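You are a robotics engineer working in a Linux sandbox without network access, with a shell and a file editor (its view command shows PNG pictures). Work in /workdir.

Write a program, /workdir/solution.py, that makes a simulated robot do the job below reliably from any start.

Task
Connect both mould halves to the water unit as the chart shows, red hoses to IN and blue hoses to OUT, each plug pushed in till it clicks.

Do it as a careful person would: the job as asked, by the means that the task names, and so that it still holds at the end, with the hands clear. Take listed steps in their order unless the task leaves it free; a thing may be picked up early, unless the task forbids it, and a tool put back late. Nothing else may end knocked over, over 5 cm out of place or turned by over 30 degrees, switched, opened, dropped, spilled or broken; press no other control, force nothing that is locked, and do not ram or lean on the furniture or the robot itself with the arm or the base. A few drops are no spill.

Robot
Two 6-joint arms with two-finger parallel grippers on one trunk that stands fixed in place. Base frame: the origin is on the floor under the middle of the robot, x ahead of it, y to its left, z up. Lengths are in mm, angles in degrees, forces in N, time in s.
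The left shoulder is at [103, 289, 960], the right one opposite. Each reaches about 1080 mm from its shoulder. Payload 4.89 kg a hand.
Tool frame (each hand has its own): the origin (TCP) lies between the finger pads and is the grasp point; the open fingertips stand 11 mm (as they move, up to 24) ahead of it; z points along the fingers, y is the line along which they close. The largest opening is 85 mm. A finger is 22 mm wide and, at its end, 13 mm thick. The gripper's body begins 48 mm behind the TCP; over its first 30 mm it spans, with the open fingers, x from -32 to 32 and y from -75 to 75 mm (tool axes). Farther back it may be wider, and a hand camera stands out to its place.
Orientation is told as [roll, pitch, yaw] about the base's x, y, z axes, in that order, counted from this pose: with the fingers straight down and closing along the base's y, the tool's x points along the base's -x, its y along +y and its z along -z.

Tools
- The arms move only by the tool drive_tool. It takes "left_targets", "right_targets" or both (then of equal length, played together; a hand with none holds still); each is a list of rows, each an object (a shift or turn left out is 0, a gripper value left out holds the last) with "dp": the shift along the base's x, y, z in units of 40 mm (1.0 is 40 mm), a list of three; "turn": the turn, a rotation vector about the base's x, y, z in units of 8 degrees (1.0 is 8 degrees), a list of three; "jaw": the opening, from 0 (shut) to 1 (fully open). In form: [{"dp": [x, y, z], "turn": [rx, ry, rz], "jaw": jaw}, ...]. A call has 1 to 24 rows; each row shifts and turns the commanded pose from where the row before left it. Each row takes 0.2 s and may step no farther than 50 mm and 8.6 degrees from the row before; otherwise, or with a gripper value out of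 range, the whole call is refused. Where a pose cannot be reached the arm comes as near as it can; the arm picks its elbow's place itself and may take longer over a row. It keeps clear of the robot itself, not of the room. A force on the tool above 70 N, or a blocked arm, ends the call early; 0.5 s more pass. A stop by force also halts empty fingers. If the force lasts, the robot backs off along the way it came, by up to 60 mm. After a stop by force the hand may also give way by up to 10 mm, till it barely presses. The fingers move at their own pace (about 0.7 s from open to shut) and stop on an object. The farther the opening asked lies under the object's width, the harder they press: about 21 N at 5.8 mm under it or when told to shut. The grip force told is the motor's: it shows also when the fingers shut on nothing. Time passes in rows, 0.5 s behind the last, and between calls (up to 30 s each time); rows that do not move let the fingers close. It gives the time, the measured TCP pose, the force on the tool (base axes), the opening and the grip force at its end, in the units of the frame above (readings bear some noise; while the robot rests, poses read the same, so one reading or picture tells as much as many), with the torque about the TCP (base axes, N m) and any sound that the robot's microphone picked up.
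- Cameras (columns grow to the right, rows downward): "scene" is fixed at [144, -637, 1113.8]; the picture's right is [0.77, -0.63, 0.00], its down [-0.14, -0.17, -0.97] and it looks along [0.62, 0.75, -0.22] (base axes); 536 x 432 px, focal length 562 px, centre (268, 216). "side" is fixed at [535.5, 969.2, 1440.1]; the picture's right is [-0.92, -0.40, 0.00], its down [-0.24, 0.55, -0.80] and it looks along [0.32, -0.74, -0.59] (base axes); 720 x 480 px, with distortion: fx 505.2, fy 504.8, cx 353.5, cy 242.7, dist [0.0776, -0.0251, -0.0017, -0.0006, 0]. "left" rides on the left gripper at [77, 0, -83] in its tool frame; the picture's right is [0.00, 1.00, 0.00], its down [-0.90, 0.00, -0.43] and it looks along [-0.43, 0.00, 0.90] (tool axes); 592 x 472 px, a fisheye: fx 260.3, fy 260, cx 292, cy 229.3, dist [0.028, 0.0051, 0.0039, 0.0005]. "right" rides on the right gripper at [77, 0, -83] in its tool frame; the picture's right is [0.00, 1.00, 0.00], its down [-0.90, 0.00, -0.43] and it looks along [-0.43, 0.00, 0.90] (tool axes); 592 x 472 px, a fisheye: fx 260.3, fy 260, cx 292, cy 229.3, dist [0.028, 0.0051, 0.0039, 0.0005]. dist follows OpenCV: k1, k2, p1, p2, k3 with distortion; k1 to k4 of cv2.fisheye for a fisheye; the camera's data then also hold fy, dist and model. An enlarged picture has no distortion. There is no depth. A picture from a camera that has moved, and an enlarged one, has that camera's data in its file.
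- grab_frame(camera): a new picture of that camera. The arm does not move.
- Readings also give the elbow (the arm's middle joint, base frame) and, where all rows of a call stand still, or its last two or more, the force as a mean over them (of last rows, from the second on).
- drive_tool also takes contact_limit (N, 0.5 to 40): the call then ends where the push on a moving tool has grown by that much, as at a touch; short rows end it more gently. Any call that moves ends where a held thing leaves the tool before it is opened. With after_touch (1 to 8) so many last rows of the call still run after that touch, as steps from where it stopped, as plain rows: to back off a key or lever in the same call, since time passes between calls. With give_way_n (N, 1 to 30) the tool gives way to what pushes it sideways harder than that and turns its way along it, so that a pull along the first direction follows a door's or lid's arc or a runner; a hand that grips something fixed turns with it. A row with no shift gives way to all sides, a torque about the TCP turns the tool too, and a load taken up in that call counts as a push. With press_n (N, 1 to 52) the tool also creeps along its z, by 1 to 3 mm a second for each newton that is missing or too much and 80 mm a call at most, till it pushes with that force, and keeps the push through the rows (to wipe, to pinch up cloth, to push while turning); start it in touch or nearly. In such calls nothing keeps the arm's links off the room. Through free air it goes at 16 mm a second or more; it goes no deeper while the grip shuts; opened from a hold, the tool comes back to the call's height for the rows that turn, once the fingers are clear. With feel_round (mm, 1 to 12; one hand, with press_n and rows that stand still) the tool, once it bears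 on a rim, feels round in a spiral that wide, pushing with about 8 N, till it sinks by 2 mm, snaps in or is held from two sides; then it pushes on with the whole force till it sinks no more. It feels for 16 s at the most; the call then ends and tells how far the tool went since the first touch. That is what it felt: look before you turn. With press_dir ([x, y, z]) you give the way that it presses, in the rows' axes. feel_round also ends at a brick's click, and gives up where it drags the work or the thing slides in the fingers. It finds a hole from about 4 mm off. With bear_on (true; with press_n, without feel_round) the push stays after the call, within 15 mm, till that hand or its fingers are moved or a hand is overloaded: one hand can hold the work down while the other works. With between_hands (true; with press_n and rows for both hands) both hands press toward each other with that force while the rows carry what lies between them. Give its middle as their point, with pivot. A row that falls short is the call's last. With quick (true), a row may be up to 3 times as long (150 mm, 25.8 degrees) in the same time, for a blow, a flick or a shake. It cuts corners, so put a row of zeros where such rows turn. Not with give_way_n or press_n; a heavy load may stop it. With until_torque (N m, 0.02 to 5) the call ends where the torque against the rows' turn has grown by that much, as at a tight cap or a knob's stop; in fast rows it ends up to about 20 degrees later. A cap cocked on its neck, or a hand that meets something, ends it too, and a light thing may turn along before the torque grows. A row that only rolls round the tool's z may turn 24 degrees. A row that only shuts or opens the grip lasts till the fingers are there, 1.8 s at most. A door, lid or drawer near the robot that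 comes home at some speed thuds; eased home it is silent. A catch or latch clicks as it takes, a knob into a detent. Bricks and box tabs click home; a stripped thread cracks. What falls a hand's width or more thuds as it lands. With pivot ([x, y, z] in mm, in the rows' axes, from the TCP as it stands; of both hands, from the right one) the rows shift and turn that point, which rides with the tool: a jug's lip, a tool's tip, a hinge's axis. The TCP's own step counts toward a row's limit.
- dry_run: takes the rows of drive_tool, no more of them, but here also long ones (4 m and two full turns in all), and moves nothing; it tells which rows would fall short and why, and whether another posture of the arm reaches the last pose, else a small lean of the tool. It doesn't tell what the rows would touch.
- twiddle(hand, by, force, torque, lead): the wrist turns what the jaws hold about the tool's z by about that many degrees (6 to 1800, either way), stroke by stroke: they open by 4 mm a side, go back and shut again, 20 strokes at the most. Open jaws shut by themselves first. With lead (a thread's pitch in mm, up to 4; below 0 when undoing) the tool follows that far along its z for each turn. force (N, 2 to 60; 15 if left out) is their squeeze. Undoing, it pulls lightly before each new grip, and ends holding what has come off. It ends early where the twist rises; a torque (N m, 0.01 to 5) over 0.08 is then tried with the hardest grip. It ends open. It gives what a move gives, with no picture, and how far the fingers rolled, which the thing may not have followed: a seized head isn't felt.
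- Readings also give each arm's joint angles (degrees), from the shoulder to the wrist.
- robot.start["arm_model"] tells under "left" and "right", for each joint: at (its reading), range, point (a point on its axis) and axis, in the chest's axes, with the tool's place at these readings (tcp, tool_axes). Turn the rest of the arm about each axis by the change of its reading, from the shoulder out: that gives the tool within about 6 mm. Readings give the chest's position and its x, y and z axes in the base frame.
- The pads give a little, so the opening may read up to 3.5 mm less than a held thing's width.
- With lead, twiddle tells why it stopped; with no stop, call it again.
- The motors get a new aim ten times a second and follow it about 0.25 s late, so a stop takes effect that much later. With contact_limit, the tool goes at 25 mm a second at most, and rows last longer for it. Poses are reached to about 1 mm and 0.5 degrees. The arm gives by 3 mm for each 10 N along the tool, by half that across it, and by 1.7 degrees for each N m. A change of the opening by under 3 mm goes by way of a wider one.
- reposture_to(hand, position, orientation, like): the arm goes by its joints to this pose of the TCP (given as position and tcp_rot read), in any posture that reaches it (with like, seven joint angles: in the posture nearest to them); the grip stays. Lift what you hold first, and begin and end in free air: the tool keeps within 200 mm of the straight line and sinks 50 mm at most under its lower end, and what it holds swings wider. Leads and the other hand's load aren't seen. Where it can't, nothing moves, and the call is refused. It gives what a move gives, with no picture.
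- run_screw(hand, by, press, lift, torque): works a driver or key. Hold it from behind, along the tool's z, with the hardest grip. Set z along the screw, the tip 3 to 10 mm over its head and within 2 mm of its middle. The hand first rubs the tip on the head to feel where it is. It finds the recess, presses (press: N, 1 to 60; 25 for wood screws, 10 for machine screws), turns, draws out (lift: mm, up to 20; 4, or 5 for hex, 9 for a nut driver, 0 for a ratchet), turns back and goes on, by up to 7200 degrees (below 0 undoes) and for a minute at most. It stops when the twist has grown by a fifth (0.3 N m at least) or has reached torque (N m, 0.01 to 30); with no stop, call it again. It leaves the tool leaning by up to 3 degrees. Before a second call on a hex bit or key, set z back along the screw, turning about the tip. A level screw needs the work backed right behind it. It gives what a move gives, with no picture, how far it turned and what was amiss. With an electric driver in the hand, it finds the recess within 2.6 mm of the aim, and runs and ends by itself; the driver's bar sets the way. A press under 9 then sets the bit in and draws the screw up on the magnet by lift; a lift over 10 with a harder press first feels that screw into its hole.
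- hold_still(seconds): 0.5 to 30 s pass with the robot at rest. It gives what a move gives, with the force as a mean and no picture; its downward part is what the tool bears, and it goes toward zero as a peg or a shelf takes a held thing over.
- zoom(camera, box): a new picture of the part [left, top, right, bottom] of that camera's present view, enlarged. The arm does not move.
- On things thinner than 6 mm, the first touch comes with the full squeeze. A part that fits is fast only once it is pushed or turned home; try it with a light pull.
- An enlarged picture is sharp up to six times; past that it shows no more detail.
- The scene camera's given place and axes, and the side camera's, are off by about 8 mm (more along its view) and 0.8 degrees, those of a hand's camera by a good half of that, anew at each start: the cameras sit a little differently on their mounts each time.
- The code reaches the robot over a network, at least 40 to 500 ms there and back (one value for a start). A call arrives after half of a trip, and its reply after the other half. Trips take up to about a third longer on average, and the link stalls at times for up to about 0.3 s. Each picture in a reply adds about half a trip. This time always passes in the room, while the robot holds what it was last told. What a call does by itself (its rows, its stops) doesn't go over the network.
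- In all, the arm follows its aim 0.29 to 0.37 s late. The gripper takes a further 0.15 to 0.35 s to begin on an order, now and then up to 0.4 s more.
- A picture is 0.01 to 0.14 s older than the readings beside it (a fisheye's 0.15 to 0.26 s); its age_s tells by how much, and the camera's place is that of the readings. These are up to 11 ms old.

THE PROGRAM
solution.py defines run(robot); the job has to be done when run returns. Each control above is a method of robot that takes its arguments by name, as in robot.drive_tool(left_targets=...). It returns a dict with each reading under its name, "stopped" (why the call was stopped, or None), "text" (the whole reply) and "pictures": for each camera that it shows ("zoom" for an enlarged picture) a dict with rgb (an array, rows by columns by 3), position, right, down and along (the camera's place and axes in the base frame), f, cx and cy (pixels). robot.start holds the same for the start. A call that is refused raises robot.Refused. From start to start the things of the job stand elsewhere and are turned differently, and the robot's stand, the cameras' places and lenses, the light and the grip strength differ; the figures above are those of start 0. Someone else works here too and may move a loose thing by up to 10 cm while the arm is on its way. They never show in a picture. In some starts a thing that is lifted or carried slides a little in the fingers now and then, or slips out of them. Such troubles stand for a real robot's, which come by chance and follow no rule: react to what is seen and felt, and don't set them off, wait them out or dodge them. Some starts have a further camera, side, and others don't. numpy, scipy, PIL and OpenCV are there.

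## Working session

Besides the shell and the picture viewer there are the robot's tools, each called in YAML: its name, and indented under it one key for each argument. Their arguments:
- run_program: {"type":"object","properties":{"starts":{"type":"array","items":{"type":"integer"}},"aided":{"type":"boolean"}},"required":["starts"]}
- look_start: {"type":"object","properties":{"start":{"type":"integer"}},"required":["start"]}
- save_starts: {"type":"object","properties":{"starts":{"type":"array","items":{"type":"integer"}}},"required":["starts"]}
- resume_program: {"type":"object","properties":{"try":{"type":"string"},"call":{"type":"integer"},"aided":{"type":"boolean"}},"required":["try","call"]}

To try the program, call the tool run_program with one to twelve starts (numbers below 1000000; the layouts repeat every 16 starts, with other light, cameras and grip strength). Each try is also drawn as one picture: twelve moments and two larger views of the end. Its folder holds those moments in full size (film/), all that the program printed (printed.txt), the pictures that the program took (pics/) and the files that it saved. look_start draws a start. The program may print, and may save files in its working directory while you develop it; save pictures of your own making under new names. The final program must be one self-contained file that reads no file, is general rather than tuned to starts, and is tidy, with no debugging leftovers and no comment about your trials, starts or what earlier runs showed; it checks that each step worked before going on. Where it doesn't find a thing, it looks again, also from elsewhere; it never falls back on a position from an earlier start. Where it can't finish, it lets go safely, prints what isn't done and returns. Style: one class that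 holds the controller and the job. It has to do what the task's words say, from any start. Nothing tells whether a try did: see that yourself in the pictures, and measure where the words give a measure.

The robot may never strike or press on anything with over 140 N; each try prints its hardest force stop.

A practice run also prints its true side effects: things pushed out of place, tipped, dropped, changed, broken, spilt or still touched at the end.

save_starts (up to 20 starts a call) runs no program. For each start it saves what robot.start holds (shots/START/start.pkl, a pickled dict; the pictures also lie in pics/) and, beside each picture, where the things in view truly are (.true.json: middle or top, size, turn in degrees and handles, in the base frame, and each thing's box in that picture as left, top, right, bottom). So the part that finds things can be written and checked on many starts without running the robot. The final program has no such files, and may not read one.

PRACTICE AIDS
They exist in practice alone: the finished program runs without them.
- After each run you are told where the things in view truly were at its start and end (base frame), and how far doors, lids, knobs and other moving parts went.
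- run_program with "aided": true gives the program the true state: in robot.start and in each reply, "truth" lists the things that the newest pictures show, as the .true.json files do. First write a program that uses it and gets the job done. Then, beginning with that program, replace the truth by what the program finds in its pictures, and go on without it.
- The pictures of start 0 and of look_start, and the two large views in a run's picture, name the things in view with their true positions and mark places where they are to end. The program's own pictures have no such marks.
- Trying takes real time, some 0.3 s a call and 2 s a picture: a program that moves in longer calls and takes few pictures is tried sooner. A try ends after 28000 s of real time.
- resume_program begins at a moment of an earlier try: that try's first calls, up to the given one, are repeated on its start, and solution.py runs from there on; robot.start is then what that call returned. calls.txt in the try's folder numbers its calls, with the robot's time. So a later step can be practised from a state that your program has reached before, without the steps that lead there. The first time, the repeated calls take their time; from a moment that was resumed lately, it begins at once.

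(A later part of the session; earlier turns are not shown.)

run_program:
  starts: [200,201,202,203,204,205,206,207,208,209,210,211]
  aided: false

```text
start 200: the program ran to its end; ended at 601 s after 196 calls; force stops 0; side effects: none; picture: runs/028_start200/film.png
truly, at the start (base frame, mm): red hose middle [727.0, 375.0, 745.0]; red hose plug middle [784.0, 177.0, 749.0], turned -142.0 degrees; red hose plug middle [784.0, 573.0, 749.0], turned -38.0 degrees; blue hose middle [768.0, 375.0, 745.0]; blue hose plug middle [818.0, 204.0, 749.0], turned -142.0 degrees; blue hose plug middle [818.0, 546.0, 749.0], turned -38.0 degrees; red hose middle [644.0, 18.0, 745.0]; red hose plug middle [691.0, 219.0, 749.0], turned -35.0 degrees; red hose plug middle [711.0, -176.0, 749.0], turned -139.0 degrees; blue hose middle [754.0, -130.0, 745.0]; blue hose plug middle [816.0, 36.0, 749.0], turned -42.0 degrees; blue hose plug middle [791.0, -305.0, 749.0], turned -146.0 degrees
truly, at the end (base frame, mm): red hose middle [732.0, 259.0, 760.0]; red hose plug middle [851.0, 166.0, 772.0], turned -90.0 degrees; red hose plug middle [830.0, 372.0, 772.0], turned -80.0 degrees; blue hose middle [743.0, 257.0, 766.0]; blue hose plug middle [851.0, 220.0, 772.0], turned -88.0 degrees; blue hose plug middle [840.0, 313.0, 772.0], turned -83.0 degrees; red hose middle [757.0, 9.0, 760.0]; red hose plug middle [851.0, 113.0, 772.0], turned -90.0 degrees; red hose plug middle [878.0, -97.0, 772.0], turned -98.0 degrees; blue hose middle [768.0, 8.0, 765.0]; blue hose plug middle [851.0, 59.0, 772.0], turned -92.0 degrees; blue hose plug middle [887.0, -37.0, 772.0], turned -97.0 degrees; mould half middle [927.0, 383.0, 780.0], turned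 -81.0 degrees; mould half middle [975.0, -106.0, 780.0], turned -99.0 degrees; water unit middle [948.0, 140.0, 805.0], turned -90.0 degrees; hose chart middle [1159.0, 426.0, 873.0], turned -90.0 degrees
All eight plugs are clicked in.

start 201: the program ran to its end; ended at 523 s after 194 calls; force stops 0; side effects: none; picture: runs/028_start201/film.png
truly, at the start (base frame, mm): red hose middle [664.0, 376.0, 745.0]; red hose plug middle [744.0, 186.0, 749.0], turned -135.0 degrees; red hose plug middle [697.0, 579.0, 749.0], turned -31.0 degrees; blue hose middle [764.0, 366.0, 745.0]; blue hose plug middle [810.0, 194.0, 749.0], turned -143.0 degrees; blue hose plug middle [818.0, 536.0, 749.0], turned -39.0 degrees; red hose middle [671.0, -98.0, 745.0]; red hose plug middle [720.0, 102.0, 749.0], turned -36.0 degrees; red hose plug middle [735.0, -294.0, 749.0], turned -140.0 degrees; blue hose middle [772.0, -123.0, 745.0]; blue hose plug middle [807.0, 51.0, 749.0], turned -33.0 degrees; blue hose plug middle [837.0, -289.0, 749.0], turned -137.0 degrees
truly, at the end (base frame, mm): red hose middle [742.0, 276.0, 761.0]; red hose plug middle [851.0, 167.0, 772.0], turned -90.0 degrees; red hose plug middle [844.0, 386.0, 772.0], turned -92.0 degrees; blue hose middle [745.0, 272.0, 766.0]; blue hose plug middle [851.0, 220.0, 772.0], turned -89.0 degrees; blue hose plug middle [842.0, 326.0, 772.0], turned -93.0 degrees; red hose middle [752.0, 7.0, 759.0]; red hose plug middle [851.0, 113.0, 772.0], turned -90.0 degrees; red hose plug middle [865.0, -108.0, 771.0], turned -100.0 degrees; blue hose middle [763.0, 7.0, 764.0]; blue hose plug middle [851.0, 59.0, 772.0], turned -92.0 degrees; blue hose plug middle [877.0, -50.0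, 772.0], turned -100.0 degrees; mould half middle [941.0, 377.0, 780.0], turned -92.0 degrees; mould half middle [962.0, -122.0, 780.0], turned -101.0 degrees; water unit middle [948.0, 140.0, 805.0], turned -90.0 degrees
Trying again, as there is no room for the fingers
All eight plugs are clicked in.

start 202: the program ran to its end; ended at 453 s after 162 calls; force stops 0; side effects: none; picture: runs/028_start202/film.png
truly, at the start (base frame, mm): red hose middle [638.0, 443.0, 745.0]; red hose plug middle [652.0, 237.0, 749.0], turned -154.0 degrees; red hose plug middle [736.0, 624.0, 749.0], turned -50.0 degrees; blue hose middle [831.0, 507.0, 745.0]; blue hose plug middle [826.0, 329.0, 749.0], turned -160.0 degrees; blue hose plug middle [932.0, 654.0, 749.0], turned -56.0 degrees; red hose middle [690.0, 59.0, 745.0]; red hose plug middle [766.0, 251.0, 749.0], turned -43.0 degrees; red hose plug middle [728.0, -143.0, 749.0], turned -147.0 degrees; blue hose middle [782.0, -9.0, 745.0]; blue hose plug middle [817.0, 165.0, 749.0], turned -33.0 degrees; blue hose plug middle [847.0, -175.0, 749.0], turned -137.0 degrees
truly, at the end (base frame, mm): red hose middle [745.0, 373.0, 761.0]; red hose plug middle [851.0, 267.0, 772.0], turned -90.0 degrees; red hose plug middle [853.0, 486.0, 772.0], turned -85.0 degrees; blue hose middle [753.0, 371.0, 767.0]; blue hose plug middle [851.0, 320.0, 772.0], turned -88.0 degrees; blue hose plug middle [858.0, 426.0, 772.0], turned -86.0 degrees; red hose middle [740.0, 116.0, 760.0]; red hose plug middle [851.0, 213.0, 772.0], turned -90.0 degrees; red hose plug middle [848.0, 11.0, 772.0], turned -95.0 degrees; blue hose middle [749.0, 117.0, 767.0]; blue hose plug middle [851.0, 160.0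, 772.0], turned -92.0 degrees; blue hose plug middle [852.0, 70.0, 772.0], turned -93.0 degrees; mould half middle [945.0, 9.0, 780.0], turned -94.0 degrees; mould half middle [950.0, 489.0, 780.0], turned -85.0 degrees; water unit middle [948.0, 240.0, 805.0], turned -90.0 degrees
All eight plugs are clicked in.

start 203: the program ran to its end; ended at 531 s after 188 calls; force stops 0; side effects: none; picture: runs/028_start203/film.png
truly, at the start (base frame, mm): red hose middle [682.0, 396.0, 745.0]; red hose plug middle [729.0, 196.0, 749.0], turned -145.0 degrees; red hose plug middle [749.0, 591.0, 749.0], turned -41.0 degrees; blue hose middle [813.0, 424.0, 745.0]; blue hose plug middle [822.0, 247.0, 749.0], turned -155.0 degrees; blue hose plug middle [901.0, 579.0, 749.0], turned -51.0 degrees; red hose middle [662.0, -86.0, 745.0]; red hose plug middle [723.0, 111.0, 749.0], turned -39.0 degrees; red hose plug middle [715.0, -285.0, 749.0], turned -143.0 degrees; blue hose middle [791.0, -119.0, 745.0]; blue hose plug middle [798.0, 59.0, 749.0], turned -24.0 degrees; blue hose plug middle [881.0, -272.0, 749.0], turned -128.0 degrees
truly, at the end (base frame, mm): red hose middle [745.0, 273.0, 759.0]; red hose plug middle [851.0, 167.0, 772.0], turned -90.0 degrees; red hose plug middle [853.0, 382.0, 772.0], turned -88.0 degrees; blue hose middle [751.0, 271.0, 767.0]; blue hose plug middle [851.0, 220.0, 772.0], turned -88.0 degrees; blue hose plug middle [855.0, 323.0, 772.0], turned -90.0 degrees; red hose middle [745.0, 11.0, 760.0]; red hose plug middle [851.0, 113.0, 772.0], turned -90.0 degrees; red hose plug middle [855.0, -94.0, 772.0], turned -93.0 degrees; blue hose middle [753.0, 14.0, 765.0]; blue hose plug middle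 [851.0, 60.0, 772.0], turned -92.0 degrees; blue hose plug middle [859.0, -35.0, 772.0], turned -92.0 degrees; mould half middle [950.0, 380.0, 780.0], turned -88.0 degrees; mould half middle [953.0, -95.0, 780.0], turned -93.0 degrees; water unit middle [948.0, 140.0, 805.0], turned -90.0 degrees; hose chart middle [1165.0, 451.0, 873.0], turned -89.0 degrees
Trying again, as there is no room for the fingers
All eight plugs are clicked in.

start 204: the program ran to its end; ended at 610 s after 199 calls; force stops 0; side effects: none; picture: runs/028_start204/film.png
truly, at the start (base frame, mm): red hose middle [625.0, 286.0, 745.0]; red hose plug middle [683.0, 88.0, 749.0], turned -142.0 degrees; red hose plug middle [682.0, 484.0, 749.0], turned -38.0 degrees; blue hose middle [764.0, 377.0, 745.0]; blue hose plug middle [810.0, 205.0, 749.0], turned -144.0 degrees; blue hose plug middle [819.0, 547.0, 749.0], turned -40.0 degrees; red hose middle [695.0, -107.0, 745.0]; red hose plug middle [799.0, 70.0, 749.0], turned -53.0 degrees; red hose plug middle [700.0, -313.0, 749.0], turned -156.0 degrees; blue hose middle [769.0, -161.0, 745.0]; blue hose plug middle [810.0, 12.0, 749.0], turned -35.0 degrees; blue hose plug middle [827.0, -329.0, 749.0], turned -139.0 degrees
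truly, at the end (base frame, mm): red hose middle [748.0, 216.0, 761.0]; red hose plug middle [858.0, 115.0, 772.0], turned -91.0 degrees; red hose plug middle [853.0, 325.0, 772.0], turned -85.0 degrees; blue hose middle [757.0, 213.0, 765.0]; blue hose plug middle [859.0, 169.0, 772.0], turned -89.0 degrees; blue hose plug middle [859.0, 265.0, 772.0], turned -86.0 degrees; red hose middle [755.0, -42.0, 760.0]; red hose plug middle [857.0, 61.0, 772.0], turned -91.0 degrees; red hose plug middle [867.0, -153.0, 772.0], turned -97.0 degrees; blue hose middle [764.0, -41.0, 765.0]; blue hose plug middle [856.0, 8.0, 772.0], turned -93.0 degrees; blue hose plug middle [875.0, -94.0, 772.0], turned -96.0 degrees; mould half middle [951.0, 328.0, 780.0], turned -85.0 degrees; mould half middle [964.0, -161.0, 780.0], turned -98.0 degrees; water unit middle [955.0, 86.0, 805.0], turned -91.0 degrees; hose chart middle [1170.0, 408.0, 873.0], turned -94.0 degrees
Trying again, as the hand met something or lost the plug
All eight plugs are clicked in.

start 205: the program ran to its end; ended at 549 s after 192 calls; force stops 0; side effects: none; picture: runs/028_start205/film.png
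truly, at the start (base frame, mm): red hose middle [616.0, 337.0, 745.0]; red hose plug middle [647.0, 134.0, 749.0], turned -149.0 degrees; red hose plug middle [698.0, 526.0, 749.0], turned -46.0 degrees; blue hose middle [760.0, 388.0, 745.0]; blue hose plug middle [801.0, 214.0, 749.0], turned -145.0 degrees; blue hose plug middle [819.0, 556.0, 749.0], turned -41.0 degrees; red hose middle [845.0, -207.0, 745.0]; red hose plug middle [839.0, -2.0, 749.0], turned -21.0 degrees; red hose plug middle [957.0, -381.0, 749.0], turned -125.0 degrees; blue hose middle [717.0, -62.0, 745.0]; blue hose plug middle [714.0, 116.0, 749.0], turned -21.0 degrees; blue hose plug middle [816.0, -210.0, 749.0], turned -125.0 degrees
truly, at the end (base frame, mm): red hose middle [741.0, 258.0, 760.0]; red hose plug middle [864.0, 167.0, 772.0], turned -90.0 degrees; red hose plug middle [835.0, 372.0, 772.0], turned -81.0 degrees; blue hose middle [753.0, 254.0, 767.0]; blue hose plug middle [865.0, 220.0, 772.0], turned -88.0 degrees; blue hose plug middle [844.0, 313.0, 772.0], turned -82.0 degrees; red hose middle [775.0, 14.0, 759.0]; red hose plug middle [864.0, 113.0, 772.0], turned -91.0 degrees; red hose plug middle [899.0, -92.0, 772.0], turned -98.0 degrees; blue hose middle [784.0, 8.0, 766.0]; blue hose plug middle [863.0, 60.0, 772.0], turned -92.0 degrees; blue hose plug middle [906.0, -33.0, 772.0], turned -95.0 degrees; mould half middle [932.0, 383.0, 780.0], turned -81.0 degrees; mould half middle [995.0, -100.0, 780.0], turned -98.0 degrees; water unit middle [961.0, 139.0, 805.0], turned -91.0 degrees; hose chart middle [1169.0, 464.0, 873.0], turned -93.0 degrees
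All eight plugs are clicked in.

start 206: the program ran to its end; ended at 495 s after 178 calls; force stops 0; side effects: none; picture: runs/028_start206/film.png
truly, at the start (base frame, mm): red hose middle [695.0, 389.0, 745.0]; red hose plug middle [738.0, 188.0, 749.0], turned -146.0 degrees; red hose plug middle [765.0, 583.0, 749.0], turned -42.0 degrees; blue hose middle [768.0, 375.0, 745.0]; blue hose plug middle [818.0, 204.0, 749.0], turned -142.0 degrees; blue hose plug middle [818.0, 546.0, 749.0], turned -38.0 degrees; red hose middle [705.0, -123.0, 745.0]; red hose plug middle [747.0, 78.0, 749.0], turned -34.0 degrees; red hose plug middle [777.0, -317.0, 749.0], turned -138.0 degrees; blue hose middle [774.0, -128.0, 745.0]; blue hose plug middle [810.0, 46.0, 749.0], turned -33.0 degrees; blue hose plug middle [838.0, -295.0, 749.0], turned -137.0 degrees
truly, at the end (base frame, mm): red hose middle [744.0, 254.0, 761.0]; red hose plug middle [848.0, 149.0, 772.0], turned -90.0 degrees; red hose plug middle [855.0, 367.0, 772.0], turned -83.0 degrees; blue hose middle [754.0, 253.0, 765.0]; blue hose plug middle [848.0, 203.0, 772.0], turned -88.0 degrees; blue hose plug middle [863.0, 308.0, 772.0], turned -84.0 degrees; red hose middle [757.0, -11.0, 757.0]; red hose plug middle [848.0, 95.0, 772.0], turned -90.0 degrees; red hose plug middle [879.0, -109.0, 772.0], turned -90.0 degrees; blue hose middle [762.0, -11.0, 766.0]; blue hose plug middle [848.0, 42.0, 772.0], turned -92.0 degrees; blue hose plug middle [879.0, -49.0, 772.0], turned -89.0 degrees; mould half middle [952.0, 375.0, 780.0], turned -83.0 degrees; mould half middle [976.0, -104.0, 780.0], turned -90.0 degrees; water unit middle [945.0, 122.0, 805.0],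 turned -90.0 degrees
All eight plugs are clicked in.

start 207: the program ran to its end; ended at 568 s after 212 calls; force stops 0; side effects: none; picture: runs/028_start207/film.png
truly, at the start (base frame, mm): red hose middle [621.0, 202.0, 746.0]; red hose plug middle [643.0, -4.0, 750.0], turned -153.0 degrees; red hose plug middle [707.0, 389.0, 749.0], turned -47.0 degrees; blue hose middle [763.0, 327.0, 745.0]; blue hose plug middle [806.0, 154.0, 749.0], turned -144.0 degrees; blue hose plug middle [820.0, 496.0, 749.0], turned -40.0 degrees; red hose middle [635.0, -40.0, 745.0]; red hose plug middle [711.0, 151.0, 749.0], turned -44.0 degrees; red hose plug middle [671.0, -243.0, 749.0], turned -148.0 degrees; blue hose middle [765.0, -96.0, 745.0]; blue hose plug middle [817.0, 75.0, 749.0], turned -38.0 degrees; blue hose plug middle [814.0, -267.0, 749.0], turned -142.0 degrees
truly, at the end (base frame, mm): red hose middle [731.0, 218.0, 760.0]; red hose plug middle [853.0, 122.0, 772.0], turned -88.0 degrees; red hose plug middle [822.0, 333.0, 772.0], turned -86.0 degrees; blue hose middle [737.0, 214.0, 767.0]; blue hose plug middle [850.0, 175.0, 772.0], turned -86.0 degrees; blue hose plug middle [826.0, 274.0, 772.0], turned -87.0 degrees; red hose middle [750.0, -46.0, 761.0]; red hose plug middle [855.0, 68.0, 772.0], turned -88.0 degrees; red hose plug middle [857.0, -153.0, 772.0], turned -87.0 degrees; blue hose middle [754.0, -41.0, 765.0]; blue hose plug middle [857.0, 14.0, 772.0], turned -89.0 degrees; blue hose plug middle [855.0, -94.0, 772.0], turned -87.0 degrees; mould half middle [919.0, 336.0, 780.0], turned -86.0 degrees; mould half middle [954.0, -145.0, 780.0], turned -88.0 degrees; water unit middle [951.0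, 99.0, 805.0], turned -88.0 degrees; hose chart middle [1169.0, 441.0, 873.0], turned -87.0 degrees
All eight plugs are clicked in.

start 208: the program ran to its end; ended at 505 s after 190 calls; force stops 0; side effects: none; picture: runs/028_start208/film.png
truly, at the start (base frame, mm): red hose middle [629.0, 321.0, 745.0]; red hose plug middle [699.0, 127.0, 749.0], turned -138.0 degrees; red hose plug middle [673.0, 522.0, 749.0], turned -34.0 degrees; blue hose middle [771.0, 367.0, 745.0]; blue hose plug middle [811.0, 194.0, 749.0], turned -145.0 degrees; blue hose plug middle [831.0, 535.0, 749.0], turned -41.0 degrees; red hose middle [724.0, -90.0, 745.0]; red hose plug middle [781.0, 108.0, 749.0], turned -38.0 degrees; red hose plug middle [780.0, -288.0, 749.0], turned -142.0 degrees; blue hose middle [781.0, -81.0, 745.0]; blue hose plug middle [818.0, 94.0, 749.0], turned -34.0 degrees; blue hose plug middle [844.0, -247.0, 749.0], turned -138.0 degrees
truly, at the end (base frame, mm): red hose middle [737.0, 275.0, 761.0]; red hose plug middle [851.0, 167.0, 772.0], turned -90.0 degrees; red hose plug middle [833.0, 386.0, 772.0], turned -93.0 degrees; blue hose middle [740.0, 269.0, 767.0]; blue hose plug middle [851.0, 220.0, 772.0], turned -88.0 degrees; blue hose plug middle [831.0, 326.0, 772.0], turned -94.0 degrees; red hose middle [752.0, 7.0, 762.0]; red hose plug middle [851.0, 112.0, 772.0], turned -90.0 degrees; red hose plug middle [871.0, -92.0, 772.0], turned -92.0 degrees; blue hose middle [762.0, 4.0, 764.0]; blue hose plug middle [851.0, 59.0, 772.0], turned -92.0 degrees; blue hose plug middle [873.0, -33.0, 772.0], turned -90.0 degrees; mould half middle [930.0, 377.0, 780.0], turned -92.0 degrees; mould half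 middle [968.0, -90.0, 780.0], turned -92.0 degrees; water unit middle [948.0, 140.0, 805.0], turned -90.0 degrees; hose chart middle [1157.0, 423.0, 873.0], turned -90.0 degrees
All eight plugs are clicked in.

start 209: the program ran to its end; ended at 539 s after 192 calls; force stops 0; side effects: none; picture: runs/028_start209/film.png
truly, at the start (base frame, mm): red hose middle [622.0, 305.0, 745.0]; red hose plug middle [682.0, 108.0, 749.0], turned -141.0 degrees; red hose plug middle [675.0, 504.0, 749.0], turned -37.0 degrees; blue hose middle [759.0, 380.0, 745.0]; blue hose plug middle [808.0, 208.0, 749.0], turned -143.0 degrees; blue hose plug middle [811.0, 550.0, 749.0], turned -39.0 degrees; red hose middle [719.0, -155.0, 745.0]; red hose plug middle [744.0, 49.0, 749.0], turned -29.0 degrees; red hose plug middle [806.0, -342.0, 749.0], turned -133.0 degrees; blue hose middle [750.0, -51.0, 748.0]; blue hose plug middle [798.0, 122.0, 749.0], turned -37.0 degrees; blue hose plug middle [800.0, -220.0, 749.0], turned -142.0 degrees
truly, at the end (base frame, mm): red hose middle [727.0, 275.0, 765.0]; red hose plug middle [851.0, 167.0, 772.0], turned -91.0 degrees; red hose plug middle [817.0, 387.0, 772.0], turned -94.0 degrees; blue hose middle [733.0, 276.0, 765.0]; blue hose plug middle [851.0, 220.0, 772.0], turned -88.0 degrees; blue hose plug middle [812.0, 329.0, 772.0], turned -96.0 degrees; red hose middle [753.0, 11.0, 759.0]; red hose plug middle [851.0, 113.0, 772.0], turned -90.0 degrees; red hose plug middle [872.0, -92.0, 772.0], turned -96.0 degrees; blue hose middle [764.0, 5.0, 768.0]; blue hose plug middle [851.0, 59.0, 772.0], turned -92.0 degrees; blue hose plug middle [880.0, -33.0, 772.0], turned -96.0 degrees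; mould half middle [913.0, 375.0, 780.0], turned -95.0 degrees; mould half middle [969.0, -99.0, 780.0], turned -97.0 degrees; water unit middle [948.0, 140.0, 805.0], turned -90.0 degrees; hose chart middle [1164.0, 447.0, 873.0], turned -94.0 degrees
All eight plugs are clicked in.

start 210: the program ran to its end; ended at 611 s after 207 calls; force stops 0; side effects: none; picture: runs/028_start210/film.png
truly, at the start (base frame, mm): red hose middle [682.0, 312.0, 745.0]; red hose plug middle [711.0, 108.0, 749.0], turned -150.0 degrees; red hose plug middle [765.0, 500.0, 749.0], turned -46.0 degrees; blue hose middle [767.0, 320.0, 745.0]; blue hose plug middle [798.0, 145.0, 749.0], turned -148.0 degrees; blue hose plug middle [835.0, 485.0, 749.0], turned -44.0 degrees; red hose middle [699.0, -168.0, 745.0]; red hose plug middle [752.0, 31.0, 749.0], turned -37.0 degrees; red hose plug middle [759.0, -365.0, 749.0], turned -141.0 degrees; blue hose middle [781.0, -170.0, 745.0]; blue hose plug middle [824.0, 3.0, 749.0], turned -36.0 degrees; blue hose plug middle [837.0, -339.0, 749.0], turned -140.0 degrees
truly, at the end (base frame, mm): red hose middle [724.0, 213.0, 761.0]; red hose plug middle [851.0, 117.0, 772.0], turned -90.0 degrees; red hose plug middle [811.0, 323.0, 772.0], turned -90.0 degrees; blue hose middle [730.0, 206.0, 768.0]; blue hose plug middle [851.0, 170.0, 772.0], turned -87.0 degrees; blue hose plug middle [811.0, 263.0, 772.0], turned -91.0 degrees; red hose middle [727.0, -44.0, 764.0]; red hose plug middle [851.0, 63.0, 772.0], turned -90.0 degrees; red hose plug middle [813.0, -154.0, 772.0], turned -89.0 degrees; blue hose middle [732.0, -30.0, 765.0]; blue hose plug middle [851.0, 10.0, 772.0], turned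 -92.0 degrees; blue hose plug middle [813.0, -94.0, 772.0], turned -88.0 degrees; mould half middle [908.0, 318.0, 780.0], turned -90.0 degrees; mould half middle [910.0, -148.0, 780.0], turned -90.0 degrees; water unit middle [948.0, 90.0, 805.0], turned -90.0 degrees; hose chart middle [1150.0, 437.0, 873.0], turned -87.0 degrees
Trying again, as the hand met something or lost the plug
All eight plugs are clicked in.

start 211: the program ran to its end; ended at 497 s after 182 calls; force stops 0; side effects: none; picture: runs/028_start211/film.png
truly, at the start (base frame, mm): red hose middle [702.0, 408.0, 745.0]; red hose plug middle [745.0, 206.0, 749.0], turned -146.0 degrees; red hose plug middle [773.0, 601.0, 749.0], turned -42.0 degrees; blue hose middle [791.0, 429.0, 745.0]; blue hose plug middle [820.0, 253.0, 749.0], turned -149.0 degrees; blue hose plug middle [861.0, 592.0, 749.0], turned -45.0 degrees; red hose middle [658.0, -111.0, 745.0]; red hose plug middle [683.0, 94.0, 749.0], turned -29.0 degrees; red hose plug middle [745.0, -297.0, 749.0], turned -133.0 degrees; blue hose middle [762.0, -131.0, 745.0]; blue hose plug middle [801.0, 43.0, 749.0], turned -34.0 degrees; blue hose plug middle [824.0, -298.0, 749.0], turned -138.0 degrees; mould half middle [980.0, -116.0, 780.0], turned -118.0 degrees
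truly, at the end (base frame, mm): red hose middle [751.0, 280.0, 759.0]; red hose plug middle [851.0, 167.0, 772.0], turned -90.0 degrees; red hose plug middle [860.0, 393.0, 771.0], turned -89.0 degrees; blue hose middle [755.0, 278.0, 766.0]; blue hose plug middle [851.0, 220.0, 772.0], turned -88.0 degrees; blue hose plug middle [861.0, 334.0, 772.0], turned -90.0 degrees; red hose middle [763.0, 28.0, 758.0]; red hose plug middle [851.0, 113.0, 772.0], turned -90.0 degrees; red hose plug middle [892.0, -75.0, 772.0], turned -117.0 degrees; blue hose middle [790.0, 17.0, 759.0]; blue hose plug middle [851.0, 59.0, 772.0], turned -92.0 degrees; blue hose plug middle [920.0, -22.0, 772.0], turned -115.0 degrees; mould half middle [957.0, 390.0, 780.0], turned -89.0 degrees; mould half middle [980.0, -116.0, 780.0], turned -118.0 degrees; water unit middle [948.0, 140.0, 805.0], turned -90.0 degrees; hose chart middle [1175.0, 430.0, 873.0], turned -92.0 degrees
All eight plugs are clicked in.
```

```bash
cd /workdir && ls runs/028_start200 runs/028_start200/film | head -40; cat runs/028_start200/printed.txt | cut -c1-300; tail -5 runs/028_start200/calls.txt | cut -c1-250
```

```text
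runs/028_start200:
calls.txt
film
film.png
pics
printed.txt
solution.py

runs/028_start200/film:
00_0s.png
01_31s.png
02_57s.png
03_91s.png
04_128s.png
05_168s.png
06_199s.png
07_259s.png
08_329s.png
09_416s.png
10_495s.png
11_601s.png
All eight plugs are clicked in.
192 589.2 s drive_tool
193 596.0 s drive_tool
194 598.9 s drive_tool
195 599.4 s grab_frame
196 600.2 s grab_frame
```

View /workdir/runs/028_start211/film.png

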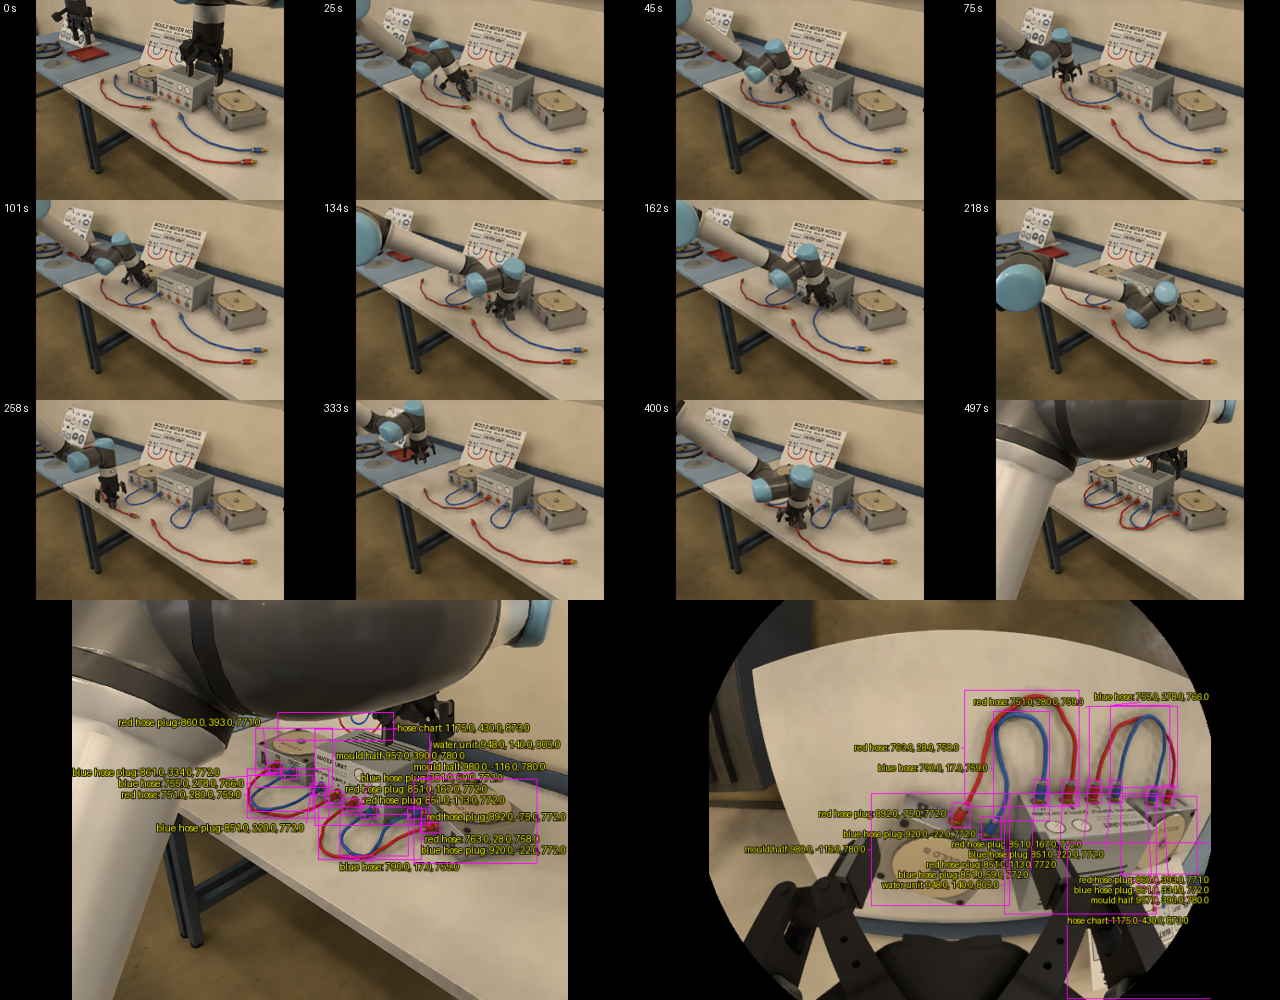

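```bash
mkdir -p /workdir/dev/fin && cd /workdir/dev/fin && cat > chk.py <<'EOF'
import sys, numpy as np
# line: start | red A (unit xy, mould xy) | blue A | red B | blue B | mould A x y yaw | mould B | unit
for line in open(sys.argv[1]):
    if not line.strip(): continue
    s,*g = line.split('|'); g=[np.array(x.split(),float) for x in g]
    def off(p,box,y):
        a=np.radians(box[2]+90); d=p-box[:2]
        return d@[np.cos(a),np.sin(a)]+97, d@[-np.sin(a),np.cos(a)]-y
    r=[]
    for h,uy,m,my in ((g[0],27,g[4],5),(g[1],81,g[4],-55),(g[2],-27,g[5],-5),(g[3],-81,g[5],55)):
        r+= [off(h[:2],g[6],uy), off(h[2:],m,my)]
    r=np.array(r)
    print(s,'short of seated (mm):',np.round(-r[:,0],1),'max aside',round(abs(r[:,1]).max(),1))
EOF
cat > 028.txt <<'EOF'
200|851 166 830 372|851 220 840 313|851 113 878 -97|851 59 887 -37|927 383 -81|975 -106 -99|948 140 -90
201|851 167 844 386|851 220 842 326|851 113 865 -108|851 59 877 -50|941 377 -92|962 -122 -101|948 140 -90
202|851 267 853 486|851 320 858 426|851 213 848 11|851 160 852 70|950 489 -85|945 9 -94|948 240 -90
203|851 167 853 382|851 220 855 323|851 113 855 -94|851 60 859 -35|950 380 -88|953 -95 -93|948 140 -90
204|858 115 853 325|859 169 859 265|857 61 867 -153|856 8 875 -94|951 328 -85|964 -161 -98|955 86 -91
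205|864 167 835 372|865 220 844 313|864 113 899 -92|863 60 906 -33|932 383 -81|995 -100 -98|961 139 -91
206|848 149 855 367|848 203 863 308|848 95 879 -109|848 42 879 -49|952 375 -83|976 -104 -90|945 122 -90
207|853 122 822 333|850 175 826 274|855 68 857 -153|857 14 855 -94|919 336 -86|954 -145 -88|951 99 -88
208|851 167 833 386|851 220 831 326|851 112 871 -92|851 59 873 -33|930 377 -92|968 -90 -92|948 140 -90
209|851 167 817 387|851 220 812 329|851 113 872 -92|851 59 880 -33|913 375 -95|969 -99 -97|948 140 -90
210|851 117 811 323|851 170 811 263|851 63 813 -154|851 10 813 -94|908 318 -90|910 -148 -90|948 90 -90
211|851 167 860 393|851 220 861 334|851 113 892 -75|851 59 920 -22|957 390 -89|980 -116 -118|948 140 -90
EOF
python3 chk.py 028.txt
```

```text
200 short of seated (mm): [-0.   0.5 -0.  -0.1 -0.   0.2 -0.   0.7] max aside 1.3
201 short of seated (mm): [-0.   0.3 -0.   0.2 -0.   0.9 -0.   0.2] max aside 1.0
202 short of seated (mm): [-0.  -0.1 -0.   0.1 -0.  -0.1 -0.   0. ] max aside 1.0
203 short of seated (mm): [-0.  -0.1 -0.  -0.1 -0.   0.9 -0.   0. ] max aside 1.4
204 short of seated (mm): [0.5 0.9 0.4 0.1 0.5 0.2 0.6 0.5] max aside 1.3
205 short of seated (mm): [ 0.5  0.5  0.4  0.9 -0.5 -0.8 -0.4  0.5] max aside 1.7
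206 short of seated (mm): [-0.   0.3 -0.  -0.5 -0.  -0.  -0.  -0. ] max aside 1.1
207 short of seated (mm): [ 0.1 -0.   1.3  0.1  0.   0.2 -0.1  0.2] max aside 1.5
208 short of seated (mm): [-0.   0.3 -0.   0.2 -0.  -0.1 -0.  -0.1] max aside 1.4
209 short of seated (mm): [-0.  -0.3 -0.  -0.4 -0.   0.1 -0.  -0.6] max aside 1.4
210 short of seated (mm): [-0. -0. -0. -0. -0. -0. -0. -0.] max aside 1.0
211 short of seated (mm): [-0.  -0.1 -0.  -0.  -0.  -0.1 -0.   0.1] max aside 1.0
```

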